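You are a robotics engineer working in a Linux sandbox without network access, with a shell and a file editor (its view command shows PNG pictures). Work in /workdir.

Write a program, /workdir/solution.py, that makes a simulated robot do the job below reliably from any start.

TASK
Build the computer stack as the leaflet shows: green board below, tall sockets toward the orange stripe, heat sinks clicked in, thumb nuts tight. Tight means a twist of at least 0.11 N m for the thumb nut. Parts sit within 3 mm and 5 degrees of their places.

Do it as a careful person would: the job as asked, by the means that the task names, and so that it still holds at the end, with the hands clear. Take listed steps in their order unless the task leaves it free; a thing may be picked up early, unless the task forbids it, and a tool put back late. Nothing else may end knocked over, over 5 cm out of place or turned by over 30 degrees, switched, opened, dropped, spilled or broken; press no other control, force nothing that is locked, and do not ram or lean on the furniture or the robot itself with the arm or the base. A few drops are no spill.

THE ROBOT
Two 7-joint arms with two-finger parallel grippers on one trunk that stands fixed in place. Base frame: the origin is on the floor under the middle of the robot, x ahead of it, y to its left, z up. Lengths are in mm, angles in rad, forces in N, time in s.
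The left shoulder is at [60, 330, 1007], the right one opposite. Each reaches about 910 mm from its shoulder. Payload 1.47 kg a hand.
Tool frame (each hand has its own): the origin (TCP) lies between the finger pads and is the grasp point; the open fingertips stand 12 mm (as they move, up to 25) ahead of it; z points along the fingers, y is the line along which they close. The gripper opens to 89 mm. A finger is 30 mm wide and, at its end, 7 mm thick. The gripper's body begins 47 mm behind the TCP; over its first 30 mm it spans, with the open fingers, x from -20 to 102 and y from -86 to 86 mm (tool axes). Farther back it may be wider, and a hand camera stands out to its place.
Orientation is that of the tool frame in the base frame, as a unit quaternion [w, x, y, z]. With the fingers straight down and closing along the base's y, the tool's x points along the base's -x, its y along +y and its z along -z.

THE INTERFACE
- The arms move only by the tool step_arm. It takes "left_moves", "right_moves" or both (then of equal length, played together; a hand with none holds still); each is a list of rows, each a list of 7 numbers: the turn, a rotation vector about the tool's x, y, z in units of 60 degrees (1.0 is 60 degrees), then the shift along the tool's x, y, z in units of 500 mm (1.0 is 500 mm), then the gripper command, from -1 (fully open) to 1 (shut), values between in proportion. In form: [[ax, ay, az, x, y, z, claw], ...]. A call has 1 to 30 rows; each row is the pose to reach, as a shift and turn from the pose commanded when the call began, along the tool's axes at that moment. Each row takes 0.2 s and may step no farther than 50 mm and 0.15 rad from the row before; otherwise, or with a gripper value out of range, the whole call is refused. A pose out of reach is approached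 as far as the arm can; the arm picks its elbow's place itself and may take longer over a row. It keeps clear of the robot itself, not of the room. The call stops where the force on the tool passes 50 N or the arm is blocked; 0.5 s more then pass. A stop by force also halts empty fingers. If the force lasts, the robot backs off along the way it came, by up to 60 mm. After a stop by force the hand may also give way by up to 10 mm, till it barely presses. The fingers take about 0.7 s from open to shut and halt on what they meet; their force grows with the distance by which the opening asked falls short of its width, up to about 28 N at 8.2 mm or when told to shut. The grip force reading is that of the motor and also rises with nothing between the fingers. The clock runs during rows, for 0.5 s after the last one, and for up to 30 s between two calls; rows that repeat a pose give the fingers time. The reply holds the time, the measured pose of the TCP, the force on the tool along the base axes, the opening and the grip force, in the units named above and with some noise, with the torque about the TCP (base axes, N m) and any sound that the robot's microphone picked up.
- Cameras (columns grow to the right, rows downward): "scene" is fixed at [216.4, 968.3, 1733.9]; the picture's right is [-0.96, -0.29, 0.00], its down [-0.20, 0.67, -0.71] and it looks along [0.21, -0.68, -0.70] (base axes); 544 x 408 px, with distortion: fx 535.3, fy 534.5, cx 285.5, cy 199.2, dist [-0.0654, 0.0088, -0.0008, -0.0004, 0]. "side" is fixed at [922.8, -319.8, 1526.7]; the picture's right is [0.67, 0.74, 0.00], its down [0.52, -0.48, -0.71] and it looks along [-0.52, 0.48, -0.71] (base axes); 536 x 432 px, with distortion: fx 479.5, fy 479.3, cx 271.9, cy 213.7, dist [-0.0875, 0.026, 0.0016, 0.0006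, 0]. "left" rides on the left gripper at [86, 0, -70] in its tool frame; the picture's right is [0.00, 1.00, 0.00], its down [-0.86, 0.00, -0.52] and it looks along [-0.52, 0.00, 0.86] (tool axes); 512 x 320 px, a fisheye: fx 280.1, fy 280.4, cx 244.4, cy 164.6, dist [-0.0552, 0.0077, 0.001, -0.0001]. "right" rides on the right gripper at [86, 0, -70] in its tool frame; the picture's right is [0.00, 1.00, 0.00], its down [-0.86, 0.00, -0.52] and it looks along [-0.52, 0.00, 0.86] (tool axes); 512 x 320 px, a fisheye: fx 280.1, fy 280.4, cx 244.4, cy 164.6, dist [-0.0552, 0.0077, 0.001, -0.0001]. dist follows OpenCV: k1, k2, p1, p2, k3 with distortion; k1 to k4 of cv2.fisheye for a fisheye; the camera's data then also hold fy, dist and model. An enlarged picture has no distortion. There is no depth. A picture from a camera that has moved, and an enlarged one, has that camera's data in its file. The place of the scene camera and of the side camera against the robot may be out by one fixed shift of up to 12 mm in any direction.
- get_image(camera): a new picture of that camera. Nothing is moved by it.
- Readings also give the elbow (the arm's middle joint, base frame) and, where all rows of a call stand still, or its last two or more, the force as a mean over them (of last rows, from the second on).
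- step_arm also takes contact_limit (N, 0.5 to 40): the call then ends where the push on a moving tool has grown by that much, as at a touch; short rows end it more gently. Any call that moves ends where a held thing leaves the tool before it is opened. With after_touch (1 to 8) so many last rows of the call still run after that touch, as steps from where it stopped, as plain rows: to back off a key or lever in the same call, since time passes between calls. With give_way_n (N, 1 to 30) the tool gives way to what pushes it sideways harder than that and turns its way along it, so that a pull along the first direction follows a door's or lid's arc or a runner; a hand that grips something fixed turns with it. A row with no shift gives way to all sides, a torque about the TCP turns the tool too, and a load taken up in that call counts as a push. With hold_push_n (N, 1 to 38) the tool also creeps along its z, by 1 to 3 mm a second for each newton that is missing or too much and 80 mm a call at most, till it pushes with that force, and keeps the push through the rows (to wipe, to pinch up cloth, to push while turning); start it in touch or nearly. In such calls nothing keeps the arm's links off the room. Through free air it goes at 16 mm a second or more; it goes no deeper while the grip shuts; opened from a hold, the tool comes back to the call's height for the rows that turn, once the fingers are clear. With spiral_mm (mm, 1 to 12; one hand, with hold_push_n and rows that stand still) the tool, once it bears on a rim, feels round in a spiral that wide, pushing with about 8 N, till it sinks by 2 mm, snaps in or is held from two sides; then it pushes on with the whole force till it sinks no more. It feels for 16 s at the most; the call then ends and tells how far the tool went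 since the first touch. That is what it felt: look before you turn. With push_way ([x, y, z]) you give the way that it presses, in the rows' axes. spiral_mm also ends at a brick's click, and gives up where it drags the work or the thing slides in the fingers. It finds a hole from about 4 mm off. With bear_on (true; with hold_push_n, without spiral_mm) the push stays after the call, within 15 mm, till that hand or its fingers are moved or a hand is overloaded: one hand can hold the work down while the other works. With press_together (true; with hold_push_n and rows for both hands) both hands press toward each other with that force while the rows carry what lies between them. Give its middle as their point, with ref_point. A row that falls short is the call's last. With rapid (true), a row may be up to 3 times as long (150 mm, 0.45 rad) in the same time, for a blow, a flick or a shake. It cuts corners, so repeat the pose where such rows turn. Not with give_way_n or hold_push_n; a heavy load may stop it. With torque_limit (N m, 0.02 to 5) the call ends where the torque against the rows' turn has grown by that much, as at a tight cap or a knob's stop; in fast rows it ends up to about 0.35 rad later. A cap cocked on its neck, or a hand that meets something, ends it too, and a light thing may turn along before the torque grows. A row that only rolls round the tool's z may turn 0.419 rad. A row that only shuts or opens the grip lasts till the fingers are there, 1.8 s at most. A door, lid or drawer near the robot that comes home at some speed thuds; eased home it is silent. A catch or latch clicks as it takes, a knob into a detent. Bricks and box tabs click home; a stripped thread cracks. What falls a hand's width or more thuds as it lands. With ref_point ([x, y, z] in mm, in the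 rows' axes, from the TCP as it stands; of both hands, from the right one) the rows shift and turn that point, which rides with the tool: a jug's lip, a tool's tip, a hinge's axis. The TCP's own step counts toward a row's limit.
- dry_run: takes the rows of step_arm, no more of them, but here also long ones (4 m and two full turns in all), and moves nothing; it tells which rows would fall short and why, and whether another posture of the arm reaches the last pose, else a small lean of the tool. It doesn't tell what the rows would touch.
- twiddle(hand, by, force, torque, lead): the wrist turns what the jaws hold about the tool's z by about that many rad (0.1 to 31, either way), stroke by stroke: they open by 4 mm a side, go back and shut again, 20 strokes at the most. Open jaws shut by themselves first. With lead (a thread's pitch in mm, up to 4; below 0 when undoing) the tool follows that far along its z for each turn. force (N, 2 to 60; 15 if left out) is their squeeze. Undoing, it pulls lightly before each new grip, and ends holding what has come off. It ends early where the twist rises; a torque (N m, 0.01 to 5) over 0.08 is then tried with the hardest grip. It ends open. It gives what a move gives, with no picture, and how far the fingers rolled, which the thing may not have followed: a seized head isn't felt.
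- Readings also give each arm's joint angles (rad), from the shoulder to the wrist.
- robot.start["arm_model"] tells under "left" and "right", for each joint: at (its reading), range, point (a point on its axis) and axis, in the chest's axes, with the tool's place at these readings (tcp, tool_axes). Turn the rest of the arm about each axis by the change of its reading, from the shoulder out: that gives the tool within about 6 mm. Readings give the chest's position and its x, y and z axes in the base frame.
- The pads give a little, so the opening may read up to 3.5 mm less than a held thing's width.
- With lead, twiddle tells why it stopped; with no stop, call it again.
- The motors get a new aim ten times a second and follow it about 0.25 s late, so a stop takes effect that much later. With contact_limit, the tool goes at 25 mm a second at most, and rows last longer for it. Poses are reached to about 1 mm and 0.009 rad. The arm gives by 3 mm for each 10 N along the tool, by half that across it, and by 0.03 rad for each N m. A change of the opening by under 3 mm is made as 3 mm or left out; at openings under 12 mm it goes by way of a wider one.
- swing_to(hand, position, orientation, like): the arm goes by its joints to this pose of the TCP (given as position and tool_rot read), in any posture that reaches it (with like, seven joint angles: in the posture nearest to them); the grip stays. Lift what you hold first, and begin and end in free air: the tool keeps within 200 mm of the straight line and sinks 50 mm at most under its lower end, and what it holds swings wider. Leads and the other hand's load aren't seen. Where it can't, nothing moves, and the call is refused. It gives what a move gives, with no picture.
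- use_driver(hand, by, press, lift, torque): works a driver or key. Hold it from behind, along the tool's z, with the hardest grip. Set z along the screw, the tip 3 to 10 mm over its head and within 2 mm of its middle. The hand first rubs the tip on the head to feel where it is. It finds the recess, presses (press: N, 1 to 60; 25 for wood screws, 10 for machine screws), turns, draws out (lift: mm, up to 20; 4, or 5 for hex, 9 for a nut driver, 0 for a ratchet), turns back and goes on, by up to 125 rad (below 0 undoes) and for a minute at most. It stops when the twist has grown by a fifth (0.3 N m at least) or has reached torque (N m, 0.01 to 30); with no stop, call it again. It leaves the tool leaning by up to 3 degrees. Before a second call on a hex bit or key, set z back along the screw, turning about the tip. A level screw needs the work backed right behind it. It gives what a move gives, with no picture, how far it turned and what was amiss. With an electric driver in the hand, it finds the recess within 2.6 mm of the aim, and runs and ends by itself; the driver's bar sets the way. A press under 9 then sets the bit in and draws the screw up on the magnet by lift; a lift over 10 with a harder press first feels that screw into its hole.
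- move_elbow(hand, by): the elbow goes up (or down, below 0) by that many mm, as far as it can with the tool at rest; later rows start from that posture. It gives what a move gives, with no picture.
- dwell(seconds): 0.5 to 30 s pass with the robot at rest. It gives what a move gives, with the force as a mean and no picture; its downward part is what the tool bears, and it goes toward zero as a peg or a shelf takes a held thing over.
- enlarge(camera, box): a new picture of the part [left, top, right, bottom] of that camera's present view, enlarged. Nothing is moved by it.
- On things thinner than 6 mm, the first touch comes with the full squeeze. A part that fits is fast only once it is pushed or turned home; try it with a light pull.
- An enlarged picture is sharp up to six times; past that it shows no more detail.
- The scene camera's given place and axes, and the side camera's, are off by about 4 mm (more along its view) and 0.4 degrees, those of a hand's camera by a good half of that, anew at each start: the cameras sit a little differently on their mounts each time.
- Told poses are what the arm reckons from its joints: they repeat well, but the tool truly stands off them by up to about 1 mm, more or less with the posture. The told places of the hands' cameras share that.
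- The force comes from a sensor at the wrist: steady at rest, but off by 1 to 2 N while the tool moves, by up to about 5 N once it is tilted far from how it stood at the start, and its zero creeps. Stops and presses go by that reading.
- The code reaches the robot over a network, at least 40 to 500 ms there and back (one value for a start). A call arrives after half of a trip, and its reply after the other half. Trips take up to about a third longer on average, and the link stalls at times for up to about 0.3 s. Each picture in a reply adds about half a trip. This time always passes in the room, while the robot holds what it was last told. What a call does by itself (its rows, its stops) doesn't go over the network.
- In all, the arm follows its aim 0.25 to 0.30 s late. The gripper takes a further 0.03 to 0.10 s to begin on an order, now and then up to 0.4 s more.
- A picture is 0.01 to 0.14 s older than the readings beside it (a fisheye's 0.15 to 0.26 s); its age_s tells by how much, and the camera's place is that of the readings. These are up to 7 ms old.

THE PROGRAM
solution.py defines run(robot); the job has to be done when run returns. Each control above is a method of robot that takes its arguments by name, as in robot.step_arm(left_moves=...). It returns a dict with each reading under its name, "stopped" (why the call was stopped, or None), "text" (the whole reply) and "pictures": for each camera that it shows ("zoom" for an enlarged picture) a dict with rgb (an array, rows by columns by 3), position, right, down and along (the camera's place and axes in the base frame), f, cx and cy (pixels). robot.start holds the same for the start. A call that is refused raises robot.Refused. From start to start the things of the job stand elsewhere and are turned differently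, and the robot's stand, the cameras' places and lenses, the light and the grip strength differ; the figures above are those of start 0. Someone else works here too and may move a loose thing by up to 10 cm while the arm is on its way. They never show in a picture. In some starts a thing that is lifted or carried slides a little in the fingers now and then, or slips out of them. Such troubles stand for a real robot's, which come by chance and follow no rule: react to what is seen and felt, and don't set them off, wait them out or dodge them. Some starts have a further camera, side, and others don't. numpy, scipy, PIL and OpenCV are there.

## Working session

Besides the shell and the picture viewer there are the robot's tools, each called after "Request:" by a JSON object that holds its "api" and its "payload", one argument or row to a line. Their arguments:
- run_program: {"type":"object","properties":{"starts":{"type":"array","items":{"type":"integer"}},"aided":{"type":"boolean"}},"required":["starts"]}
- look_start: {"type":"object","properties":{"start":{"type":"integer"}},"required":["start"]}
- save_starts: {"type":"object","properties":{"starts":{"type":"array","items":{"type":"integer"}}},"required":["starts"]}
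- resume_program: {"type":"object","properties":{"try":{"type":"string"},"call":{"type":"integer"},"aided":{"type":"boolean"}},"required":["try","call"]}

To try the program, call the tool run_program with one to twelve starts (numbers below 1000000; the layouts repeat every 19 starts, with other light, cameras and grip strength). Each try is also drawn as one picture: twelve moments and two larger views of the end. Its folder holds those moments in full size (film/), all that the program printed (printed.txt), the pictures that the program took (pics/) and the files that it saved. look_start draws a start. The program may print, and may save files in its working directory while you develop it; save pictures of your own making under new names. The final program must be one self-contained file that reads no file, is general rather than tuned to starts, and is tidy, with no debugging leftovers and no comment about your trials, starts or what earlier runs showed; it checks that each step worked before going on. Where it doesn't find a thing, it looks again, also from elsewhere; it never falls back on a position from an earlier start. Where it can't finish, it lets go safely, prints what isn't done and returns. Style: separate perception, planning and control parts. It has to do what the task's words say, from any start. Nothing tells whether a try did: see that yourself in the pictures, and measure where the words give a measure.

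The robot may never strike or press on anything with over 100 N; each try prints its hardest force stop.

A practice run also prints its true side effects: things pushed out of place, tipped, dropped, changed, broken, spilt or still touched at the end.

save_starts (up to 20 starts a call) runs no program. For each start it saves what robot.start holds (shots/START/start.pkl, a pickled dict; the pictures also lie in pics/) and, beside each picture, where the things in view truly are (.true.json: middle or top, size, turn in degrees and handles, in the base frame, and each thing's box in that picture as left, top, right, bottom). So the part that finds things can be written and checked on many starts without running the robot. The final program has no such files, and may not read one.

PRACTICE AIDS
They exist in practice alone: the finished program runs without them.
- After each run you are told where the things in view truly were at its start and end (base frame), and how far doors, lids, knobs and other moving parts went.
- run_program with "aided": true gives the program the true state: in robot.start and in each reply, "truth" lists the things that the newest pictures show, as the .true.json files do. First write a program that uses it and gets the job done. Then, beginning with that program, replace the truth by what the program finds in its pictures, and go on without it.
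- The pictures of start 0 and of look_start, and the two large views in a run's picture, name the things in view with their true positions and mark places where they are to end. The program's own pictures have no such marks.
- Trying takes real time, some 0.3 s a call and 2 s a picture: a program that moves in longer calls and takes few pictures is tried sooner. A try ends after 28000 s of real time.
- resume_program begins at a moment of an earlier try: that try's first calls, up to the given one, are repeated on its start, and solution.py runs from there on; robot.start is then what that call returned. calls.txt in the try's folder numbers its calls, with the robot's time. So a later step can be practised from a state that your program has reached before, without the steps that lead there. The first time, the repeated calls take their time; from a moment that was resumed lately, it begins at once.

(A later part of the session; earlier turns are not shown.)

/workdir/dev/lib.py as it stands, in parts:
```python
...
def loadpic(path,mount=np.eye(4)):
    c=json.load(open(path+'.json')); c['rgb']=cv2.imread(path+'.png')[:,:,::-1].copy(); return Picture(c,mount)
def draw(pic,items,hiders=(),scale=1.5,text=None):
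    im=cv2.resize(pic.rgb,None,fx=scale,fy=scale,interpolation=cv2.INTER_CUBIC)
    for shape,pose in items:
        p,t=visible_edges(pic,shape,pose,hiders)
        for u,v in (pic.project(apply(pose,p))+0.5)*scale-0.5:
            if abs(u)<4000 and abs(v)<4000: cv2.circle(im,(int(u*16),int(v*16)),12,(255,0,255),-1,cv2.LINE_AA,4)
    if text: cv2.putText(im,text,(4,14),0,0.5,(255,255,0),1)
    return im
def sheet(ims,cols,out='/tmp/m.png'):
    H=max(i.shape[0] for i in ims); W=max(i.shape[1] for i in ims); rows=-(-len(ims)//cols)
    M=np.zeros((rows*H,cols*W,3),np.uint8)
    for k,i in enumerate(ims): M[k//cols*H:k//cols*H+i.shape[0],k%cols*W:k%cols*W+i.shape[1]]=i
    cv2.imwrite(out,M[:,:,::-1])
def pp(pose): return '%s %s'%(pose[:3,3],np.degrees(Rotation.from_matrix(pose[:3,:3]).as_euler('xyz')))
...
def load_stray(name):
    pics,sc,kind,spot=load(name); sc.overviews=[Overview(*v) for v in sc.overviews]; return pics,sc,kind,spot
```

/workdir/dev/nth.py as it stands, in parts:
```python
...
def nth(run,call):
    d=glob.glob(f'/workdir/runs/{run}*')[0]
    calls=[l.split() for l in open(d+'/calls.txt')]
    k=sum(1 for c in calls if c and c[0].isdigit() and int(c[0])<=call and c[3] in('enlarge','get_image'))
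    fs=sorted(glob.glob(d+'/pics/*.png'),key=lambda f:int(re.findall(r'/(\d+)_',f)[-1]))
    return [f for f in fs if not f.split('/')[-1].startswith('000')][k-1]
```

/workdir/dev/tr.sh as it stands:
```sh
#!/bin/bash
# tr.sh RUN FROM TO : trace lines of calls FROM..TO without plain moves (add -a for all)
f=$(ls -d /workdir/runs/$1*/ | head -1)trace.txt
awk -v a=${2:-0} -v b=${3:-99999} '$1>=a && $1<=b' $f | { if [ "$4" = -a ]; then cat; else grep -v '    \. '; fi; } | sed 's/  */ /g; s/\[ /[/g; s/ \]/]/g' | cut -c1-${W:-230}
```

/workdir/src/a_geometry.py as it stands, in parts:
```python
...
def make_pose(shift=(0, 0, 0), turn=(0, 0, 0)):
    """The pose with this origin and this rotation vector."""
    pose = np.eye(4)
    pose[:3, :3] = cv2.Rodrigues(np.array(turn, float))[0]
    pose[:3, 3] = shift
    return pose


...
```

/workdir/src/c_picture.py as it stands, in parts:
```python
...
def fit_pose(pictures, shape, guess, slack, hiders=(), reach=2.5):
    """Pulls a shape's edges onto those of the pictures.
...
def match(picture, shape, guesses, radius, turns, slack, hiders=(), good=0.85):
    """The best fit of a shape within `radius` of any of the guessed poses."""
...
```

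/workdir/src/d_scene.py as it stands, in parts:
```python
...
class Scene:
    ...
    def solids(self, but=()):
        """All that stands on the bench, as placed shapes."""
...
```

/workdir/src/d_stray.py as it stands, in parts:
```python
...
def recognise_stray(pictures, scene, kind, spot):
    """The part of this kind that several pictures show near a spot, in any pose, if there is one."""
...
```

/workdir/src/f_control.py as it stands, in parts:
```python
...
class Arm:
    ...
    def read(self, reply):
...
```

```bash
cd /workdir; dev/tr.sh 033_start76 330 384 | grep -v "BASE\|STACK\|NUT\|REST\|HOLDER\|BOARD\|SINK" | cut -c1-200 | head -50; grep -n "stray sleeve\|next_transfer . cost" runs/033_start76/trace.txt | tail -12 | cut -c1-200; cat src/d_stray.py
```

```text
 334 492.6 r move 0 {'by': 150} [431.7 106.3 865.5] F [-0.2 0.2 0.4] Tz 0.0 w 88.9 q 1.3 0.5 -0.5/2.0 e1243 
 335 492.6 < mount [432.94 105.54 740.82][0. 0. 138.25][1.64 -1.52 2.][-0.02 -0.12 0.22]
 340 512.3 r step 7 {'contact_limit': 8} [456.8 -26.9 808.6] F [-0.5 0.6 0.2] Tz -0.01 w 17.5 q 1.0 0.4 -0.2/-1.0 e1261 
 341 512.3 fit_pose SLEEVE 0.35 [493.81 -60.77 745.75][89.74 -11.92 -132.47] d [0.26 0.18 0.07] 0.0s
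 341 512.3 !! take the sleeve is not where it was
 341 512.3 !! bring the sleeve is not where it was
 341 512.3 > take_stock sleeve 4
 341 512.3 > free_hand
 345 517.9 > overlook sleeve 4
 349 523.3 > seen_height sleeve 4
 351 523.3 fit_pose SLEEVE 0.33 [419.47 149.69 763.56][0.22 -0.73 138.36] d [-0.07 0.03 -0.86] 0.0s
 351 523.3 fit_pose SLEEVE 0.34 [419.71 149.52 766.46][-0.27 -0.16 138.36] d [0.17 -0.14 -0.46] 0.0s
 351 523.3 fit_pose SLEEVE 0.39 [419.64 149.48 770.17][-0.14 -0.28 138.36] d [0.09 -0.18 0.75] 0.0s
 351 523.3 fit_pose SLEEVE 0.38 [419.72 149.56 771.66][-0.55 -0.32 138.36] d [0.18 -0.1 -0.26] 0.0s
 351 523.3 fit_pose SLEEVE 0.36 [419.71 149.57 773.26][-0.1 -0.37 138.36] d [0.17 -0.09 -1.17] 0.0s
 351 523.3 fit_pose SLEEVE 0.36 [419.68 149.47 777.55][-0.09 -0.37 138.36] d [0.13 -0.19 0.63] 0.0s
 351 523.3 fit_pose SLEEVE 0.41 [419.68 149.48 779.58][0.07 -0.45 138.36] d [0.13 -0.18 0.15] 0.0s
 351 523.3 fit_pose SLEEVE 0.48 [419.71 149.46 782.63][-0.27 -0.4 138.36] d [0.16 -0.2 0.7] 0.0s
 351 523.3 fit_pose SLEEVE 0.48 [419.75 149.5 783.5][0.21 -0.43 138.36] d [0.2 -0.16 -0.92] 0.0s
 351 523.3 fit_pose SLEEVE 0.40 [419.76 149.47 786.58][-0.35 -0.44 138.36] d [0.21 -0.19 -0.35] 0.0s
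 351 523.3 fit_pose SLEEVE 0.44 [419.77 149.52 787.97][0.17 -0.58 138.36] d [0.23 -0.15 -1.46] 0.0s
 351 523.3 fit_pose SLEEVE 0.39 [419.79 149.48 792.][-0.5 -0.55 138.36] d [0.24 -0.18 0.07] 0.0s
 351 523.3 fit_pose SLEEVE 0.41 [419.79 149.44 795.01][-0.32 -0.58 138.36] d [0.24 -0.22 0.59] 0.0s
 351 523.3 fit_pose SLEEVE 0.42 [419.8 149.43 796.83][0.07 -0.6 138.36] d [0.26 -0.23 -0.1] 0.0s
 351 523.3 fit_pose SLEEVE 0.46 [419.81 149.38 799.92][0.21 -0.54 138.36] d [0.27 -0.28 0.5] 0.0s
 351 523.3 fit_pose SLEEVE 0.48 [419.83 149.44 800.23][0.33 -0.62 138.36] d [0.29 -0.23 -1.7] 0.0s
 351 523.3 fit_pose SLEEVE 0.40 [419.87 149.44 801.86][0.71 -0.59 138.36] d [0.33 -0.22 -2.56] 0.0s
 351 523.3 match SLEEVE 0.31 [419.46 149.65 764.31][-0.08 -0.67 138.36] d [-0.08 -0.01 -0.12] 0.1s
 351 523.3 match SLEEVE 0.33 [419.7 149.53 766.41][-0.2 -0.21 138.36] d [0.15 -0.13 -0.51] 0.1s
 351 523.3 match SLEEVE 0.39 [419.63 149.48 770.16][-0.14 -0.29 138.36] d [0.09 -0.18 0.73] 0.1s
 351 523.3 < seen_height inf
 351 523.3 > look_for_parts sleeve 
 352 528.2 > survey
 362 530.2 match SLEEVE 0.56 [510.24 206.44 740.82][0. 0. -0.] d [-1.12 0.59 0.] 0.1s
 379 554.6 match SLEEVE 0.68 [502.95 -70.31 757.82][0.01 -0.02 -0.] d [18.05 -18.2 17.] 0.3s
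 379 554.6 fit_pose SLEEVE 0.56 [493.08 -61.1 740.82][0. -0. -0.] d [0.14 -0.23 0.] 0.0s
 379 554.6 < survey peg ho [375. -57. 741.]; thumb [443. -69. 749.]; thumb [399. -77. 749.]; thumb [312. -91. 749.]; thumb [356. -84. 749.]; heat s [640. 114. 741.]; purple [489. 247. 758.]; board [44
 379 554.6 > bring sleeve 4
 379 554.6 > next_transfer sleeve 4 
 379 554.6 < next_transfer R cost 1.2 tip (0, 0, 18) at [502.94 -70.32 800.62][-180. -0.02 30.] -> [419.54 149.66 807.22][180. 0. 48.36]
 379 554.6 > take 
 382 561.9 r step 3 {'contact_limit': 8} [503.1 -70.1 845.7] F [-0.2 0.8 0.3] Tz 0.01 w 21.3 q 0.8 0.3 -0.3/-0.1 e1271 
 383 561.9 !! take the sleeve is not where it was
 383 561.9 !! bring the sleeve is not where it was
 383 561.9 > take_stock sleeve 4
 383 561.9 > free_hand
210: 137  209.5 < next_transfer L cost 1.2 tip (0, 0, 18) at [302.96 -46.8  791.62][-179.99    0.    -60.  ] -> [386.73 113.55 807.22][180.     0.   -41.35]
261: 169  253.8 < next_transfer L cost 1.2 tip (0, 0, 18) at [346.3  -39.29 791.62][-179.99   -0.    -60.  ] -> [445.81  61.54 807.22][180.     0.   -41.36]
327: 203  300.3 < next_transfer L cost 1.2 tip (0, 0, 18) at [389.68 -31.65 791.62][-179.99    0.    -60.  ] -> [476.98  97.79 807.22][180.     0.   -41.46]
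380: 236  345.8 < next_transfer L cost 1.2 tip (0, 0, 18) at [432.98 -24.1  791.62][-180.    0.  -30.] -> [418.58 149.34 807.22][180.     0.   -11.31]
450: 307  435.4 > find_stray sleeve 
456: 316  451.6    stray sleeve [432.9  -23.4  755.82] [493.55 -60.95 745.68][  89.9   -11.92 -132.28] 1.2s
461: 316  451.6 < next_transfer R cost 26.0 tip (0, 0, 15) at [473.74 -42.92 770.67][180.    31.51 137.7 ] -> 
564: 379  554.6 < next_transfer R cost 1.2 tip (0, 0, 18) at [502.94 -70.32 800.62][-180.     -0.02   30.  ] -> [419.54 149.66 807.22][180.     0.    48.36]
644: 424  610.5 < next_transfer R cost 1.3 tip (0, 0, 18) at [502.41 -70.38 800.62][179.99  -0.03  60.  ] -> [419.58 149.58 807.22][180.     0.    78.36]
717: 466  665.2 < next_transfer R cost 1.3 tip (0, 0, 18) at [502.81 -70.49 800.62][-179.97   -0.02    0.  ] -> [419.53 149.62 807.22][180.     0.    48.41]
786: 506  709.2 < next_transfer R cost 1.4 tip (0, 0, 18) at [502.99 -70.45 800.62][179.99  -0.02  90.  ] -> [419.47 149.64 807.22][180.     0.   108.37]
862: 549  763.9 < next_transfer R cost 1.4 tip (0, 0, 18) at [503.02 -70.57 800.62][-179.98    0.    -30.  ] -> [419.72 149.49 807.22][180.     0.    48.37]
# ======================================================================================
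# Perception: parts that have fallen and lie anyhow
# ======================================================================================

STRAY_REACH, STRAY_HEIGHT = 60.0, 100.0
FLIPS = np.pi * np.eye(4, 3, -1)
SINK_LIES = ((np.eye(4), np.pi / 2),
             (make_pose((0, 0, SINK_WIDTH / 2), (0, np.pi / 2, 0)), 2 * np.pi),
             (make_pose((0, 0, SINK_HEIGHT), (np.pi, 0, 0)), np.pi / 2))


def spots_by_votes(lists):
    """The spots of several views' lists, those first that most views put early in theirs."""
    spots = np.array([spot for spots in lists for spot in spots]).reshape(-1, 3)
    weights = np.array([1 / (rank + 1) for spots in lists for rank in range(len(spots))])
    ranked = []
    while len(spots):
        near = np.linalg.norm(spots[:, None] - spots, axis=2) < STRAY_REACH / 2
        group = near[np.argmax(near @ weights)]
        ranked.append(spots[group].mean(axis=0))
        spots, weights = spots[~group], weights[~group]
    return ranked


class ColourEvidence:
    """What pictures say for or against a part's painted face being at a point."""

    def __init__(self, pictures, scene, kind):
        self.pictures, self.maps = pictures, []
        grey = np.median([view.grey for view in scene.overviews], axis=0)
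        for picture in pictures:
            hue, chroma, _ = tint(cv2.GaussianBlur(picture.rgb, (0, 0), 1), grey)
            likeness = np.exp(-(hue_gap(hue, kind.hue) / 20) ** 2) * np.clip(chroma * 8 - 0.8, 0, 1)
            votes = (1.5 * likeness - 0.5) * ~picture.covered(picture.hand)
            known = picture.covered(scene.lookalikes(kind))
            votes = np.where(known, np.minimum(votes, 0), votes).astype(np.float32)
            self.maps.append(np.pad(votes[1:-1, 1:-1], 1))

    def at(self, points):
        """The votes of each picture for a table of points."""
        return [picture.sample(votes, picture.project(points))
                for picture, votes in zip(self.pictures, self.maps)]

    def score(self, kind, middles, turns):
        """The votes for poses of a part, by the area that its painted faces take in the pictures."""
        rotations = turns.as_matrix().transpose(0, 2, 1)
        points = (kind.paint[:, 0] - kind.paint[:, 0].mean(axis=0)) @ rotations + middles[:, None]
        normals = kind.paint[:, 1] @ rotations
        return sum((votes * np.maximum((normals * unit(picture.eye - points)).sum(axis=2), 0)).sum(axis=1)
                   for picture, votes in zip(self.pictures, self.at(points)))


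def poses_by_colour(pictures, scene, kind, spot):
    """Poses that cover much of the part's colour in all pictures, found by a swarm of climbers."""
    evidence, random = ColourEvidence(pictures, scene, kind), np.random.default_rng(0)
    shape, middle = kind.shape, kind.paint[:, 0].mean(axis=0)
    corners = np.concatenate(shape.pieces()) - middle
    points = random.uniform((-STRAY_REACH, -STRAY_REACH, 0), (STRAY_REACH, STRAY_REACH, STRAY_HEIGHT),
                            (300, 300, 3)) + (*spot[:2], scene.bench)
    votes = sum(evidence.at(points)).ravel()
    seeds = points.reshape(-1, 3)[np.argsort(-votes)[:150]]
    middles = random.choice(seeds, 4000) + random.normal(0, shape.radius() / 5, (4000, 3))
    turns = Rotation.random(4000, random)

    def score(middles, turns):
        lowest = middles[:, 2] + (turns.as_matrix()[:, 2] @ corners.T).min(axis=1)
        return evidence.score(kind, middles, turns) - 3 * np.maximum(scene.bench - 1 - lowest, 0)

    scores = score(middles, turns)
    for step, count in zip(np.geomspace(0.4, 0.02, 90), np.geomspace(800, 60, 90)):
        keep = np.argsort(-scores)[:int(count)]
        middles, turns, scores = middles[keep], turns[keep], scores[keep]
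        moved = middles + random.normal(0, step * shape.radius() / 2.5, middles.shape)
        spun = Rotation.from_rotvec(random.normal(0, step * 0.7, middles.shape)) * turns
        trial = score(moved, spun)
        better = trial > scores
        middles[better], turns[better], scores[better] = moved[better], spun[better], trial[better]
    poses = []
    for index in np.argsort(-scores):
        pose = make_pose(middles[index], turns[index].as_rotvec()) @ make_pose(-middle)
        if scores[index] > max(0.5 * scores.max(), 0) and not any(alike(kind, pose, p) for p in poses):
            poses.append(pose)
    return poses[:6]


def alike(kind, first, second):
    """Whether two poses of a part come to about the same."""
    marks = kind.shape.corners() * ((1, 1, 1) if kind.period else (0, 0, 1))
    return np.linalg.norm(apply(first, marks) - apply(second, marks), axis=1).max() < kind.shape.radius() / 6


def poses_of_sink(picture, scene, spot):
    """Poses in which a heat sink, lying on any of its faces, matches a picture."""
    hiders, levels = scene.lookalikes(HEAT_SINK), scene.levels(spot)
    if flat_distance(make_pose(spot), scene.base) < STRAY_REACH + BASE.radius():
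        levels += [scene.seat(step)[2, 3] + 5 for step in scene.fitted if step.kind in BOARDS][-1:]
    return [match(picture, SINK, [resting(picture, SINK, spot, level, lie)], STRAY_REACH,
                  all_turns(SINK, period), LOOSE, hiders).pose
            for (lie, period), level in itertools.product(SINK_LIES, levels)]


def flipped(kind, pose):
    """The pose, and those that are turned over or end for end in the same place."""
    middle = make_pose(kind.paint[:, 0].mean(axis=0))
    return [pose @ middle @ make_pose(turn=turn) @ inverse(middle) for turn in FLIPS]


def recognise_stray(pictures, scene, kind, spot):
    """The part of this kind that several pictures show near a spot, in any pose, if there is one."""
    shape, random = kind.shape, np.random.default_rng(0)
    known = [apply(pose, other.middle()) for other, pose in scene.lookalikes(kind)]

    def polished(pose):
        for reach in (4.0, 2.0):
            fit = fit_pose(pictures, shape, pose, LOOSE, scene.solids(), reach)
            pose = fit.pose
        twin = any(np.linalg.norm(apply(pose, shape.middle()) - other) < 8 for other in known)
        return Fit(pose, 0.0 if twin else fit.score)

    if kind is HEAT_SINK:
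        poses = (pose for picture in pictures[:2] for pose in poses_of_sink(picture, scene, spot))
    else:
        poses = (twin for pose in poses_by_colour(pictures, scene, kind, spot)
                 for twin in flipped(kind, pose))
    best = Fit(None, 0.25)
    for pose in poses:
        best = max(best, polished(pose), key=lambda fit: fit.score)
        if best.score > 0.8:
            break
    for _ in range(30):
        if best.pose is not None and best.score < 0.8:
            shaken = shifted(turned(best.pose, random.normal(0, 0.1, 3)), random.normal(0, 2.5, 3))
            best = max(best, polished(shaken), key=lambda fit: fit.score)
    return Thing(kind, best.pose, astray=True) if best.score > 0.55 else None


def measure_neighbours(pictures, scene, stray):
    """Corrects the poses of the things round a stray part from the pictures that show it."""
    for thing in scene.things:
        if not thing.astray and flat_distance(thing.pose, stray.pose) < 40 + thing.kind.shape.radius():
            fit = fit_pose(pictures, thing.kind.shape, thing.pose, ON_LEVEL, scene.solids(but=[thing]), 3.0)
            thing.pose = fit.pose if fit.score > 0.6 else thing.pose
```

```bash
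cd /workdir; grep -n "stray sleeve\|next_transfer . cost\|!! take" runs/033_start90/trace.txt | tail -19 | cut -c1-200; sed -n '/^def measure(/,/^def /p' src/d_scene.py; cat dev/pp.py
```

```text
82:  74  112.8 < next_transfer L cost 0.7 tip (0, 0, -3) at [336.23 245.85 775.44][-179.98    0.06  -80.92] -> [373.89 101.32 780.44][180.     0.    34.74]
145: 127  178.0 < next_transfer L cost 1.7 tip (0, 0, -3) at [336.58 245.02 775.44][-179.85   -0.04   99.07] -> [373.84 101.52 780.44][ 180.      0.   -145.04]
220: 159  231.1 < next_transfer L cost 1.7 tip (0, 0, 8) at [569.47  74.95 772.82][-179.97    0.02   18.31] -> [373.16 100.95 798.12][180.     0.    34.84]
297: 199  286.6 < next_transfer L cost 1.2 tip (0, 0, 18) at [311.69 -27.03 791.22][-179.98    0.02  -60.  ] -> [392.3  143.63 806.82][180.     0.   -25.54]
348: 232  330.9 < next_transfer L cost 1.2 tip (0, 0, 18) at [355.37 -33.46 791.22][-179.98    0.01  -60.  ] -> [328.18  98.63 806.82][180.     0.   -55.18]
430: 278  395.7 < next_transfer L cost 1.2 tip (0, 0, 18) at [398.98 -39.82 791.22][-179.98    0.02  -60.  ] -> [355.53  60.32 806.82][180.     0.   -55.39]
485: 305  433.9 < next_transfer L cost 1.2 tip (0, 0, 18) at [442.76 -46.24 791.22][-179.98    0.    -30.  ] -> [419.37 104.46 806.82][180.     0.   -25.54]
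544: 347  483.9 < next_transfer L cost 2.5 tip (0, 0, 18) at [417.77 -49.19 783.22][180.   0. -30.] -> [419.33 103.99 806.82][180.     0.   -25.51]
552: 353  494.4 !! take the sleeve is not where it was
597: 382  528.8 < next_transfer L cost 2.8 tip (0, 0, 18) at [417.79 -49.08 783.22][-180.   -0.  -60.] -> [419.41 103.74 806.82][180.     0.   -25.53]
604: 388  537.5 !! take the sleeve is not where it was
653: 422  575.9 < next_transfer L cost 2.8 tip (0, 0, 18) at [417.59 -49.15 783.22][-180.   -0.  -90.] -> [419.1  103.72 806.82][180.     0.   -55.49]
660: 427  585.3 !! take the sleeve is not where it was
704: 455  616.6 < next_transfer L cost 2.7 tip (0, 0, 18) at [417.88 -49.43 783.22][-179.99    0.01    0.  ] -> [418.91 103.81 806.82][180.     0.   -25.52]
712: 461  626.7 !! take the sleeve is not where it was
756: 489  660.2 < next_transfer L cost 2.9 tip (0, 0, 18) at [418.32 -48.93 783.22][ 180.   -0. -120.] -> [419.05 103.95 806.82][180.     0.   -55.53]
764: 495  669.0 !! take the sleeve is not where it was
813: 528  707.4 < next_transfer L cost 1.4 tip (0, 0, 18) at [424.16 -47.15 791.22][180.   0.  30.] -> [419.24 103.93 806.82][180.    0.  -25.5]
821: 534  716.5 !! take the sleeve is not where it was
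def measure(picture, scene, thing, radius):
    """The pose of a thing from near by; None if it is no longer about where it was."""
    kind, shape, hiders = thing.kind, thing.kind.shape, scene.solids(but=[thing])
    if thing.astray:
        fit = fit_pose([picture], shape, thing.pose, (0.5, 0.5, 0.02, 0.02), hiders, reach=1.5)
        return fit.pose if fit.score > 0.4 else None
    turns = np.linspace(-0.15, 0.15, 7) if kind.period else (0.0,)
    fit = match(picture, shape, [thing.pose], radius, turns, UNSURE, hiders)
    twins = [other for other in BOARDS if other is not kind and other.shape is shape]
    if fit.score < 0.6 or on_its_head(picture, kind, fit, hiders):
        return None
    if any(has_colour(picture, twin, fit.pose) for twin in twins):
        return None
    level = min(scene.levels(fit.pose[:3, 3]), key=lambda height: abs(height - fit.pose[2, 3]))
    if abs(level - fit.pose[2, 3]) > 4.5 or tilt_of(fit.pose) > 0.06:
        return fit.pose
    flat = on_level(picture, shape, fit.pose, level, hiders)
    return flat.pose if flat.score > 0.7 * fit.score else fit.pose


def measure_base(picture, scene, radius):
import sys,cv2,numpy as np
exec(open('/workdir/dev/nth.py').read())
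ims=[cv2.imread(nth(sys.argv[1],int(c))) for c in sys.argv[2:]]
ims=[cv2.resize(i,None,fx=380/max(i.shape),fy=380/max(i.shape),interpolation=cv2.INTER_AREA) for i in ims]
ims=[np.pad(i,((0,382-i.shape[0]),(0,382-i.shape[1]),(0,0))) for i in ims]
for i,c in zip(ims,sys.argv[2:]): cv2.putText(i,c,(4,16),0,.6,(0,255,255),1)
while len(ims)%4 and len(ims)>4: ims.append(ims[0]*0)
cv2.imwrite('/tmp/m.png',np.vstack([np.hstack(ims[k:k+4]) for k in range(0,len(ims),4)]))
```

```bash
cd /workdir; python3 dev/pp.py 033_start76 341 379 383; cp /tmp/m.png /tmp/m1.png; dev/tr.sh 033_start90 320 353 | grep "SLEEVE" | awk '$5>0.45' | cut -c1-150 | tail; sed -n 1,150p src/d_scene.py
```

```text
 328 461.4 match SLEEVE 0.62 [421.64 105.93 764.58][0.35 0.17 34.49] d [2.31 1.94 0.55] 0.1s
 328 461.4 match SLEEVE 0.50 [421.6 105.91 767.6][-0.11 0.23 34.49] d [2.27 1.93 1.07] 0.1s
 328 461.4 match SLEEVE 0.53 [421.62 105.88 768.96][0.1 0.41 34.49] d [2.29 1.89 -0.06] 0.1s
 345 479.9 match SLEEVE 0.70 [417.77 -49.19 740.42][-0. 0. 0.] d [-6.17 -2.58 -8.] 0.4s
 345 479.9 fit_pose SLEEVE 0.65 [423.96 -47.31 748.42][0. 0. 0.] d [0.39 0.17 -0.] 0.0s
# ======================================================================================
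# Perception: what is known of the scene
# ======================================================================================

ON_LEVEL = (3.0, 0.02, 0.002, 0.05)     # slack of a thing that rests at a known height
UNSURE = (3.0, 4.0, 0.03, 0.05)         # of one whose height is in question
IN_LINE = (0.4, 3.0, 0.02, 0.01)        # of one that its seat guides
LOOSE = (3.0, 3.0, 0.12, 0.12)          # of one that lies anyhow


@dataclass(eq=False)
class Thing:
    """A thing on the bench; it is astray unless it stands upright on the bench or on a stand."""
    kind: Kind
    pose: np.ndarray
    astray: bool = False

    @property
    def solid(self):
        return self.kind.shape, self.pose


class Scene:
    """The bench, the stack as far as it is built, and the things round it."""

    def __init__(self, bench, steps):
        self.bench = bench
        self.base = None
        self.leaflet = None
        self.fitted, self.to_do = [], list(steps)
        self.things = []
        self.overviews = []

    def seat(self, step):
        return self.base @ make_pose(step.seat)

    def of_kind(self, kind):
        return [thing for thing in self.things if thing.kind is kind]

    def lacks(self, kind):
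        """How many things of a kind are not accounted for."""
        wanted = 1 if kind in STANDS else sum(step.kind is kind for step in self.to_do)
        return wanted - len(self.of_kind(kind))

    def builds(self):
        """The steps that the stack may show: without the one in hand, or with it."""
        return [self.fitted, self.fitted + self.to_do[:1]]

    def solids(self, but=()):
        """All that stands on the bench, as placed shapes."""
        solids = [thing.solid for thing in self.things if thing not in but]
        solids += [(PEGS, holder.pose) for holder in self.of_kind(PEG_HOLDER) if holder not in but]
        if self.base is not None:
            solids += [(BASE, self.base), *seated(self.fitted, self.base)]
        if self.leaflet is not None:
            solids.append((LEAFLET, self.leaflet))
        return solids

    def lookalikes(self, kind):
        """The placed shapes that are known and might be taken for a part of this kind."""
        solids = [thing.solid for thing in self.of_kind(kind)]
        solids += seated([step for step in self.fitted if step.kind is kind], self.base)
        return solids + ([] if self.leaflet is None else [(LEAFLET, self.leaflet)])

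    def levels(self, point):
        """The heights at which a thing may rest; first that of the surface at this point."""
        stands = [thing for thing in self.things if thing.kind in STANDS]
        under = [self.bench + stand.kind.shape.bounds()[1][2] for stand in stands
                 if covers(*stand.solid, point)]
        levels = [*under, self.bench, self.bench + HOLDER_TOP, self.bench + REST_TOP]
        return list(dict.fromkeys(levels))

    def room(self, points):
        """How far the bench is bare round each of these points, as seen from above."""
        return np.max([view.room(points) for view in self.overviews], axis=0)

    def spots_between(self):
        """A grid of places between the known things, and so surely on the bench."""
        corners = np.concatenate([apply(pose, shape.corners())[:, :2] for shape, pose in self.solids()])
        axes = [np.arange(low, high, 20.0) for low, high in zip(corners.min(axis=0), corners.max(axis=0))]
        grid = np.array(list(itertools.product(*axes, [self.bench])))
        return grid[Delaunay(corners).find_simplex(grid[:, :2]) >= 0]


def seated(steps, base):
    return [(step.kind.shape, base @ make_pose(step.seat)) for step in steps]


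def stack_shape(steps):
    shape = base_shape()
    for step in steps:
        shape.add(step.kind.shape, step.seat)
    return shape


def covers(shape, pose, point):
    """Whether a point lies over a placed shape's outline."""
    low, high = shape.bounds()
    local = apply(inverse(pose), point)
    return ((local > low) & (local < high))[:2].all()


def all_turns(shape, period):
    """Turns in steps that move a shape's rim by about 3 mm."""
    count = max(1, round(period * shape.radius() / 3.5))
    return np.arange(count) * period / count


def resting(picture, shape, point, level, lie=np.eye(4)):
    """The pose in which a shape at this level has its middle on the line of sight to a point."""
    pose = raised(lie, level)
    middle = apply(pose, shape.middle())
    return shifted(pose, picture.drop(point, middle[2]) - middle)


def on_level(picture, shape, pose, level, hiders):
    """The fit of an upright shape that shows where this pose does, but stands at this level."""
    guess = resting(picture, shape, apply(pose, shape.middle()), level, flat_pose(0, 0, 0, yaw_of(pose)))
    return fit_pose([picture], shape, guess, ON_LEVEL, hiders, reach=1.5)


def on_its_head(picture, kind, fit, hiders):
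    """Whether a nut that seems upright fits better upside down, with its head in the same place."""
    if kind is not THUMB_NUT or fit.score > SURE:
        return False
    upturned = fit.pose @ make_pose((0, 0, NUT_NECK + NUT_HEIGHT), (np.pi, 0, 0))
    return match(picture, NUT, [upturned], 4.0, (0.0,), UNSURE, hiders).score > fit.score


def recognise(picture, scene, kind, spot):
    """The upright thing of this kind that a picture shows near a spot, if there is one."""
    hiders = scene.solids(but=[thing for thing in scene.things if thing.kind in STANDS])
    levels = [scene.bench] if kind in STANDS else scene.levels(spot)
    guesses = [resting(picture, kind.shape, spot, level) for level in levels]
    fit = match(picture, kind.shape, guesses, kind.spread, all_turns(kind.shape, kind.period), ON_LEVEL,
                hiders, good=0.75 if kind.period else SURE)
    under = scene.levels(fit.pose[:3, 3])[0]
    if kind not in STANDS and abs(under - fit.pose[2, 3]) > 1:
        fit = max(fit, on_level(picture, kind.shape, fit.pose, under, hiders), key=lambda f: f.score)
    if fit.score < (0.5 if kind in STANDS else 0.65) or on_its_head(picture, kind, fit, hiders):
        return None
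    return Thing(kind, fit.pose) if has_colour(picture, kind, fit.pose) else None


def match_stack(picture, scene, guesses, radius, turns, slack):
    """The best fit of the stack, with the steps that it shows."""
    fits = []
    for steps in scene.builds():
        fits.append((match(picture, stack_shape(steps), guesses, radius, turns, slack, good=0.55), steps))
        if fits[-1][0].score > 0.75:
```

View /tmp/m1.png

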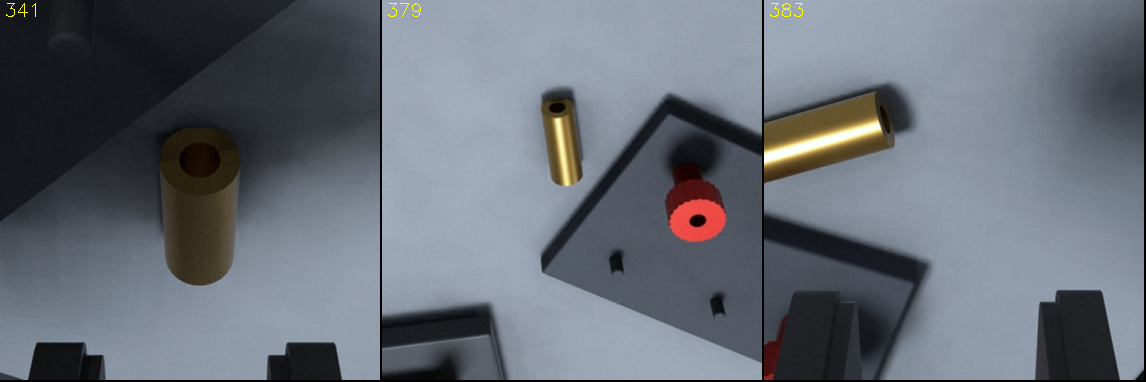

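```bash
cd /workdir; cat dev/scorestat.py; python3 dev/scorestat.py 2>&1 | tail -20; sed -n '/^def fit_pose/,/^def match/p' src/c_picture.py src/d_finding.py; grep -n "^SURE" src/*.py
```

```text
import glob,re,sys,collections,numpy as np
out=collections.defaultdict(dict)
for pat in sys.argv[1:]:
  for f in sorted(glob.glob(f'/workdir/runs/{pat}*/trace.txt')):
    ctx=''
    for l in open(f):
        m=re.search(r'> (\w+)',l[:20])
        if m and m[1] in('survey','take','tighten','insert','seen_height','find_stray','put_down'): ctx=m[1]
        m=re.search(r'(match|fit_pose) (SINK|SLEEVE|NUT|BOARD) ([\d.]+)',l)
        if m and (ctx!='take' or m[1]=='match'):
            key=(f.split('/')[-2][:3]+'_'+f.split('start')[1].split('/')[0],int(l.split()[0])); d=out[ctx,m[2]]; d[key]=max(d.get(key,0),float(m[3]))
for k in sorted(out):
    if k[0] in('survey','take','tighten','insert','put_down'):
        s=np.array(list(out[k].values())); print(k,len(s),np.histogram(s,[.3,.55,.6,.65,.7,.75,.8,.85,.9,1.01])[0])
for k in (('survey','NUT'),('survey','SLEEVE'),('take','SLEEVE'),('take','BOARD'),('take','SINK'),('insert','BOARD'),('survey','SINK')):
    print(k,[(a,b) for a,b in out[k].items() if .55<b<(.8 if k[1] in('BOARD',) else .72 if k==('survey','SINK') else .86)])
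('survey', 'NUT') []
('survey', 'SLEEVE') []
('take', 'SLEEVE') []
('take', 'BOARD') []
('take', 'SINK') []
('insert', 'BOARD') []
('survey', 'SINK') []
def fit_pose(pictures, shape, guess, slack, hiders=(), reach=2.5):
    """Pulls a shape's edges onto those of the pictures.

    `slack` is the expected error of the guess: sideways, in height, in tilt and in turn.
    """
    spread, nudges = np.repeat(slack, (2, 1, 2, 1)), np.repeat((1e-2, 1e-4), 3)
    values = np.zeros(6)

    def pose_of(v):
        return shifted(turned(guess, v[3:]), v[:3])

    def pixels_of(picture, points, v):
        return picture.project(apply(pose_of(v), points))

    for span in np.geomspace(reach, 0.5, 7):
        normal, pull, hits = np.diag(spread ** -2), -values / spread ** 2, []
        for picture in pictures:
            points, tangents = visible_edges(picture, shape, pose_of(values), hiders)
            pixels, grain = pixels_of(picture, points, values), picture.grain(guess[:3, 3])
            ways = pixels_of(picture, points + 0.1 * tangents, values) - pixels
            keep = picture.inside(pixels, 4) & (np.linalg.norm(ways, axis=1) * grain > 0.02)
            if keep.sum() < 8:
                continue
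            points, pixels, normals = points[keep], pixels[keep], unit(ways[keep])[:, ::-1] * (-1, 1)
            window = max(span / grain, 2.0)
            errors, strength = nearest_edges(picture, pixels, normals, window)
            slopes = np.stack([
                ((pixels_of(picture, points, values + nudge) - pixels) * normals).sum(axis=1) / size
                for nudge, size in zip(np.diag(nudges), nudges)], axis=1)
            weights = strength / (1 + (2.5 * errors / window) ** 2) / (window * 0.75) ** 2
            normal += slopes.T @ (slopes * weights[:, None])
            pull += slopes.T @ (errors * weights)
            hits.append((strength > 0.3) & (np.abs(errors) < max(0.35 / grain, 1.0)))
        if not hits:
            return Fit(guess, 0.0)
        values += np.linalg.solve(normal, pull)
    return Fit(pose_of(values), float(np.concatenate(hits).mean()))


def match(picture, shape, guesses, radius, turns, slack, hiders=(), good=0.85):
src/c_picture.py:5:SURE = 0.88     # a share of matching edges that no wrong pose reaches
```

```bash
cd /workdir; grep -n "!! \|stray \|next_transfer . cost\|next_transfer None\|> secure" runs/033_start88/trace.txt | sed -n '/secure upper/,$p' | grep -v "!! bring the\|!! bring no" | cut -c1-190 | head -50
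```

```text
751: 473  790.7 > secure upper heat sink
781: 491  827.1 < next_transfer R cost 1.1 tip (0, 0, 18) at [374.57 -72.89 791.19][-179.99   -0.01   30.  ] -> [542.2   15.67 838.39][180.     0.    23.88]
799: 506  854.4 !! bring DEV lift 0
848: 550  949.3 > find_stray thumb nut 
859: 564  975.2    stray thumb nut [375.   -74.1  755.52] [307.55 -19.87 846.94][-65.75  -7.43   0.19] 8.3s
865: 564  975.2 < next_transfer R cost 1.1 tip (0, 0, 18) at [ 393.62 -113.45  791.19][179.99   0.    30.  ] -> [541.79  14.94 838.39][180.     0.    23.84]
911: 585 1019.1 > secure thumb nut 1
958: 609 1194.0 < next_transfer R cost 1.3 tip (0, 0, 18) at [355.13 -34.24 791.17][-180.      0.01   -0.01] -> [503.82  97.04 838.39][180.     0.    84.21]
995: 634 1237.6 > secure thumb nut 2
1043: 659 1416.6 < next_transfer R cost 4.6 tip (0, 0, 18) at [340.62   5.4  793.66][-179.99   11.47   -0.  ] -> [547.48  96.46 840.88][180.    11.46 144.19]
1227: 738 1550.8 > secure thumb nut 3
1230: 739 1570.2 !! tighten it turns too hard, or the strokes slip, at about 0.04 N m
1231: 739 1570.2 !! secure it turns too hard, or the strokes slip, at about 0.04 N m
1251: 748 1581.6 > secure thumb nut 3
1310: 779 1777.9 < next_transfer R cost 12.9 tip (0, 0, 20) at [305.77   9.08 866.88][180.    31.51  93.53] -> 
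1316: 784 1791.8 !! take the thumb nut is not where it was
1360: 823 1853.9 > find_stray thumb nut 
1374: 840 1884.4    stray thumb nut [304.2   32.9  755.52] None 1.1s
1386: 855 1911.2    stray thumb nut [ 568.74 -459.09  755.52] None 1.1s
1394: 866 1935.5    stray thumb nut [524.64  57.2  755.52] None 1.1s
1397: 866 1935.5 < next_transfer None
1442: 905 2003.8 > find_stray thumb nut 
1452: 918 2029.0    stray thumb nut [525.9   31.9  755.52] None 1.1s
1455: 918 2029.0 < next_transfer None
1493: 951 2089.4 > find_stray thumb nut 
1501: 962 2111.9    stray thumb nut [526.3    7.2  755.52] None 1.1s
1514: 978 2140.7    stray thumb nut [ 569.37 -459.57  755.52] None 1.2s
1525: 992 2168.6    stray thumb nut [524.45  57.35 755.52] None 1.2s
1528: 992 2168.6 < next_transfer None
1568:1027 2226.9 > find_stray thumb nut 
1577:1039 2250.6    stray thumb nut [526.3   32.1  755.52] [477.58  83.66 852.29][   9.46  -70.15 -100.1 ] 6.4s
1580:1039 2250.6 < next_transfer R cost 14.0 tip (0, 0, 20) at [475.01 110.96 872.26][165.01  19.42  79.73] -> 
1586:1044 2269.5 !! take the thumb nut is not where it was
1627:1079 2331.7 > find_stray thumb nut 
1635:1090 2353.9    stray thumb nut [466.1  126.9  755.52] None 1.1s
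1646:1104 2380.7    stray thumb nut [524.61  57.24 755.52] None 1.1s
1649:1104 2380.7 < next_transfer None
1692:1142 2446.7 > find_stray thumb nut 
1700:1153 2469.9    stray thumb nut [526.7   32.5  755.52] None 1.2s
1711:1167 2495.8    stray thumb nut [ 571.27 -458.95  755.52] None 1.2s
1714:1167 2495.8 < next_transfer None
```

```bash
cd /workdir; python3 dev/scorestat.py 023 026 029 032 033 2>&1 | cut -c1-900; sed -n '/^def match/,$p' src/c_picture.py
```

```text
('insert', 'BOARD') 281 [  3   0   1   0   0   1  18 102 156]
('insert', 'NUT') 762 [  0   0   0   0   1   0   1   2 758]
('insert', 'SINK') 275 [  4   0   0   0   0   1   1   2 267]
('insert', 'SLEEVE') 451 [  2   0   2   0   0   1   7  13 426]
('survey', 'BOARD') 347 [114   4   3   0   3  14  50 115  44]
('survey', 'NUT') 1088 [158   7   8   8   3   2   2  12 888]
('survey', 'SINK') 327 [ 25   7   6   3   8  21  83  54 120]
('survey', 'SLEEVE') 562 [110   4   0   8   8   3   1  11 417]
('take', 'BOARD') 116 [ 9  0  0  0  1  1  0 10 95]
('take', 'NUT') 163 [ 16   1   0   0   0   3   0   0 143]
('take', 'SINK') 131 [26  1  3  6  0  0  0  5 90]
('take', 'SLEEVE') 212 [ 25   3   5   7   2   0   0   0 170]
('survey', 'NUT') [(('023_56', 56), 0.78), (('023_56', 372), 0.79), (('023_56', 403), 0.8), (('023_56', 487), 0.83), (('026_19', 316), 0.67), (('029_23', 842), 0.69), (('029_24', 331), 0.71), (('029_25', 613), 0.58), (('029_25', 617), 0.66), (('029_25', 698), 0.64), (('029_25', 702), 0.7), (('029_25', 728), 0.66), (('029_25', 755), 0.61), (('029_25', 759), 0.66), (('029_25', 784), 0.67), (('029_25', 815), 0.67), (('032_21', 667), 0.57), (('032_21', 675), 0.57), (('032_21', 679), 0.59), (('032_21', 749), 0.57), (('032_21', 858), 0.63), (('032_21', 865), 0.61), (('032_21', 874), 0.64), (('032_21', 1020), 0.57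), (('032_23', 324), 0.73), (('032_31', 1070), 0.65), (('032_31', 1415), 0.6), (('033_85', 888), 0.64), (('033_85', 893), 0.61)]
('survey', 'SLEEVE') [(('023_53', 630), 0.56), (('026_19', 316), 0.75), (('026_20', 283), 0.68), (('026_20', 284), 0.68), (('026_20', 524), 0.67), (('026_20', 525), 0.66), (('029_24', 281), 0.84), (('029_24', 331), 0.71), (('032_21', 130), 0.85), (('032_23', 324), 0.79), (('033_76', 362), 0.56), (('033_76', 379), 0.68), (('033_76', 424), 0.7), (('033_76', 466), 0.69), (('033_76', 506), 0.68), (('033_76', 549), 0.68), (('033_90', 345), 0.7), (('033_90', 373), 0.7), (('033_90', 422), 0.7), (('033_90', 452), 0.73), (('033_90', 481), 0.7), (('033_90', 528), 0.7), (('033_94', 342), 0.78)]
('take', 'SLEEVE') [(('026_19', 261), 0.66), (('029_19', 267), 0.65), (('029_21', 159), 0.6), (('029_24', 266), 0.63), (('029_25', 245), 0.65), (('029_25', 247), 0.69), (('032_21', 309), 0.68), (('032_23', 262), 0.66), (('032_25', 190), 0.66), (('032_27', 396), 0.63), (('032_31', 215), 0.74), (('032_31', 292), 0.64), (('033_88', 239), 0.57), (('033_90', 328), 0.62), (('033_90', 469), 0.57), (('033_94', 290), 0.7)]
('take', 'BOARD') [(('026_22', 367), 0.78), (('029_24', 558), 0.7)]
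('take', 'SINK') [(('029_23', 194), 0.65), (('029_23', 196), 0.64), (('029_23', 219), 0.65), (('029_23', 221), 0.61), (('029_23', 242), 0.67), (('029_23', 244), 0.68), (('029_23', 263), 0.65), (('029_23', 265), 0.64), (('029_23', 267), 0.67), (('029_24', 121), 0.56)]
('insert', 'BOARD') [(('023_54', 102), 0.77), (('029_24', 569), 0.64)]
('survey', 'SINK') [(('023_58', 62), 0.6), (('023_58', 63), 0.59), (('023_66', 508), 0.65), (('026_20', 110), 0.62), (('026_20', 112), 0.57), (('026_20', 203), 0.62), (('026_22', 70), 0.71), (('029_20', 144), 0.57), (('029_20', 148), 0.57), (('029_20', 149), 0.6), (('032_20', 197), 0.56), (('032_20', 198), 0.6), (('033_77', 286), 0.58), (('033_77', 287), 0.64), (('033_77', 482), 0.66), (('033_94', 304), 0.7), (('033_94', 529), 0.68)]
def match(picture, shape, guesses, radius, turns, slack, hiders=(), good=0.85):
    """The best fit of a shape within `radius` of any of the guessed poses."""
    best = Fit(guesses[0], 0.0)
    for guess in guesses:
        cell = float(np.clip(max(1.5 * picture.grain(guess[:3, 3]), radius / 60), 0.4, 2.0))
        for rough in [*search(picture, shape, guess, radius, turns, cell, hiders), guess]:
            fit = fit_pose([picture], shape, rough, slack, hiders, reach=1.0 + 1.5 * cell)
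            best = max(best, fit, key=lambda f: f.score)
            if best.score > SURE:
                return best
        if best.score > good:
            break
    return best
```

```bash
cd /workdir; cat dev/lib.py dev/nth.py; cat dev/st.py; sed -n 1,110p src/c_picture.py
```

```text
import glob, pickle, json, os
for _f in sorted(glob.glob('/workdir/src/*.py')):
    exec(compile(open(_f).read(),_f,'exec'))
np.set_printoptions(precision=2,suppress=True,linewidth=160)
def loadpic(path,mount=np.eye(4)):
    c=json.load(open(path+'.json')); c['rgb']=cv2.imread(path+'.png')[:,:,::-1].copy(); return Picture(c,mount)
def draw(pic,items,hiders=(),scale=1.5,text=None):
    im=cv2.resize(pic.rgb,None,fx=scale,fy=scale,interpolation=cv2.INTER_CUBIC)
    for shape,pose in items:
        p,t=visible_edges(pic,shape,pose,hiders)
        for u,v in (pic.project(apply(pose,p))+0.5)*scale-0.5:
            if abs(u)<4000 and abs(v)<4000: cv2.circle(im,(int(u*16),int(v*16)),12,(255,0,255),-1,cv2.LINE_AA,4)
    if text: cv2.putText(im,text,(4,14),0,0.5,(255,255,0),1)
    return im
def sheet(ims,cols,out='/tmp/m.png'):
    H=max(i.shape[0] for i in ims); W=max(i.shape[1] for i in ims); rows=-(-len(ims)//cols)
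    M=np.zeros((rows*H,cols*W,3),np.uint8)
    for k,i in enumerate(ims): M[k//cols*H:k//cols*H+i.shape[0],k%cols*W:k%cols*W+i.shape[1]]=i
    cv2.imwrite(out,M[:,:,::-1])
def pp(pose): return '%s %s'%(pose[:3,3],np.degrees(Rotation.from_matrix(pose[:3,:3]).as_euler('xyz')))
def truth(s):
    th={}
    for f in sorted(glob.glob(f'/workdir/shots/{s%19}/pics/*.true.json')):
        for t in json.load(open(f))['things']: th[(t['name'],tuple(t['centre']))]=t
    return list(th.values())
def load(name):
    class U(pickle.Unpickler):
        def persistent_load(s,k): return globals()[k]
    return U(open(name,'rb')).load()
def load_stray(name):
    pics,sc,kind,spot=load(name); sc.overviews=[Overview(*v) for v in sc.overviews]; return pics,sc,kind,spot
import glob,re
def nth(run,call):
    d=glob.glob(f'/workdir/runs/{run}*')[0]
    calls=[l.split() for l in open(d+'/calls.txt')]
    k=sum(1 for c in calls if c and c[0].isdigit() and int(c[0])<=call and c[3] in('enlarge','get_image'))
    fs=sorted(glob.glob(d+'/pics/*.png'),key=lambda f:int(re.findall(r'/(\d+)_',f)[-1]))
    return [f for f in fs if not f.split('/')[-1].startswith('000')][k-1]
import sys,time
exec(open('/workdir/dev/lib.py').read())
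ims=[]
for f in sys.argv[1:]:
    pics,sc,kind,spot=load_stray(f); t0=time.time()
    r=recognise_stray(pics,sc,kind,spot); t=time.time()-t0
    print(f[5:],kind.name,r and pp(r.pose),r and '%.2f'%fit_pose(pics,kind.shape,r.pose,LOOSE,sc.solids(),1.).score,'%.1fs'%t,flush=True)
    ims+=[cv2.resize(draw(p,[(kind.shape,r.pose)] if r else [],sc.solids(),1.0),None,fx=.7,fy=.7,interpolation=cv2.INTER_AREA) for p in pics[:2]]
sheet(ims,4)
# ======================================================================================
# Perception: pictures, and the poses of known shapes in them
# ======================================================================================

SURE = 0.88     # a share of matching edges that no wrong pose reaches


class Picture:
    """A picture with its camera and the hand in front of it; `mount` corrects the told pose."""

    def __init__(self, data, mount=np.eye(4), hand=()):
        self.hand = list(hand)
        self.rgb = np.ascontiguousarray(data["rgb"])
        self.height, self.width = self.rgb.shape[:2]
        axes = np.stack([data["right"], data["down"], data["along"]], axis=1)
        self.told = make_pose(data["position"], Rotation.from_matrix(axes).as_rotvec())
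        self.pose = self.told @ mount
        self.focal = np.array([data["f"], data.get("fy", data["f"])], float)
        self.centre = np.array([data["cx"], data["cy"]], float) - 0.5
        self.model, self.dist = data.get("model"), data.get("dist")
        self.smooth = cv2.GaussianBlur(np.sqrt(self.rgb.astype(np.float32) + 4) * 16, (0, 0), 0.9)

    @property
    def eye(self):
        return self.pose[:3, 3]

    def project(self, points, pose=None):
        """Pixels of points given in the base frame."""
        local = apply(inverse(self.pose if pose is None else pose), points)
        flat = local[..., :2] / np.maximum(local[..., 2:], 1e-3)
        square = (flat ** 2).sum(axis=-1, keepdims=True)
        if self.model == "fisheye":
            radius = np.sqrt(square) + 1e-9
            angle = np.arctan(radius)
            flat = flat / radius * angle * np.polyval([*self.dist[::-1], 1], angle ** 2)
        elif self.model == "radial":
            k1, k2, p1, p2, k3 = self.dist
            near = np.minimum(square, 1.5)
            skew = 2 * flat.prod(axis=-1, keepdims=True) * (p1, p2)
            skew += (square + 2 * flat ** 2) * (p2, p1)
            flat = flat * np.polyval([k3, k2, k1, 1], near) + skew * (square < 1.5)
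        return flat * self.focal + self.centre

    def inside(self, pixels, margin=2):
        limit = (self.width - 1 - margin, self.height - 1 - margin)
        return ((pixels >= margin) & (pixels <= limit)).all(axis=-1)

    def sample(self, image, pixels):
        pixels = np.clip(pixels, -10, 5000).astype(np.float32)
        return cv2.remap(image, pixels[..., 0], pixels[..., 1], cv2.INTER_LINEAR,
                         borderMode=cv2.BORDER_REPLICATE)

    def colours(self, points):
        return self.sample(self.rgb, self.project(points)[None])[0].astype(float)

    def covered(self, solids):
        """The pixels that placed shapes take up, each counted as if it had no hollows."""
        mask = np.zeros((self.height, self.width), np.uint8)
        for shape, pose in solids:
            for points in shape.pieces():
                points = apply(pose, points)
                ahead = (points - self.eye) @ self.pose[:3, 2] > 20
                if ahead.all():
                    pixels = self.project(points).clip(-5000, 5000).round().astype(np.int32)
                    cv2.fillConvexPoly(mask, cv2.convexHull(pixels), 1)
        return cv2.dilate(mask, np.ones((5, 5))) > 0

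    def grain(self, point):
        """The size of a pixel at a point."""
        return np.linalg.norm(point - self.eye) / self.focal[0]

    def drop(self, points, height):
        """Where the lines of sight through points meet a level plane."""
        sight = points - self.eye
        return self.eye + sight * ((height - self.eye[2]) / sight[..., 2:])


class Plan:
    """A picture redrawn as a square of a level plane seen from above; rows run along y."""

    def __init__(self, picture, middle, radius, height, cell):
        steps = np.arange(-int(radius / cell), int(radius / cell) + 1) * cell
        self.xs, self.ys, self.cell = middle[0] + steps, middle[1] + steps, cell
        x, y = np.meshgrid(self.xs, self.ys)
        self.pixels = picture.project(np.stack([x, y, np.full_like(x, height)], axis=-1))
        self.seen = picture.inside(self.pixels)
        self.picture = picture

    def rgb(self):
        return self.picture.sample(self.picture.rgb, self.pixels) * self.seen[..., None]

    def edge_field(self):
        """Edge directions as doubled angles, with a length that levels off at one."""
        image = self.picture.sample(self.picture.smooth, self.pixels)
        image = cv2.GaussianBlur(image, (0, 0), 0.7)
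        dx, dy = (cv2.Sobel(image, cv2.CV_32F, *order) / 8 for order in ((1, 0), (0, 1)))
        xx, xy, yy = (dx * dx).sum(axis=2), (dx * dy).sum(axis=2), (dy * dy).sum(axis=2)
        weight = self.seen / (xx + yy + 25.0)
        return np.dstack([(xx - yy) * weight, 2 * xy * weight]).astype(np.float32)


@dataclass
class Fit:
    """A pose found in pictures, with the share of the expected edges that are there."""
    pose: np.ndarray
    score: float


def visible_edges(picture, shape, pose, hiders=()):
    """Points and tangents, in the shape's frame, of the edges that a picture should show."""
```

```bash
cd /workdir; cat > /tmp/a.py <<'E'
exec(open('/workdir/dev/lib.py').read()); exec(open('/workdir/dev/nth.py').read())
pics,sc,kind,spot=load_stray('runs/033_start76/stray_316.pkl')
th=recognise_stray(pics,sc,kind,spot)
m=make_pose((1.64,-1.52,2.0),Rotation.from_euler('xyz',[-0.02,-0.12,0.22],degrees=True).as_rotvec())
p=loadpic(nth('033_start76',341)[:-4],m)
ims=[draw(p,[th.solid],sc.solids(),1.0)]
for sl,rs in (((0.5,0.5,.02,.02),(1.5,)),((0.5,0.5,.02,.02),(4,1.5)),((1.5,0.7,.02,.04),(4,1.5)),((1.5,0.7,.02,.04),(3,))):
    pose=th.pose
    for r in rs:
        f=fit_pose([p],kind.shape,pose,sl,sc.solids(),r); pose=f.pose
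    print(sl,rs,f.score,pp(pose)); ims.append(draw(p,[(kind.shape,pose)],sc.solids(),1.0))
f=match(p,kind.shape,[th.pose],4.,(0.,),(0.5,0.5,.02,.02),sc.solids()); print(f.score,pp(f.pose)); ims.append(draw(p,[(kind.shape,f.pose)],sc.solids(),1.0))
sheet([cv2.resize(i,None,fx=.6,fy=.6,interpolation=cv2.INTER_AREA) for i in ims],3)
E
python3 /tmp/a.py
```

```text
(0.5, 0.5, 0.02, 0.02) (1.5,) 0.3503184713375796 [493.84 -60.78 745.78] [  89.64  -11.92 -132.58]
(0.5, 0.5, 0.02, 0.02) (4, 1.5) 1.0 [494.48 -59.36 746.51] [  90.13  -11.92 -132.55]
(1.5, 0.7, 0.02, 0.04) (4, 1.5) 0.9936305732484076 [493.63 -58.57 747.01] [  89.84  -11.92 -132.46]
(1.5, 0.7, 0.02, 0.04) (3,) 1.0 [494.19 -59.09 746.65] [  89.97  -11.92 -132.5 ]
1.0 [495.22 -60.02 746.06] [  90.31  -11.91 -132.54]
```

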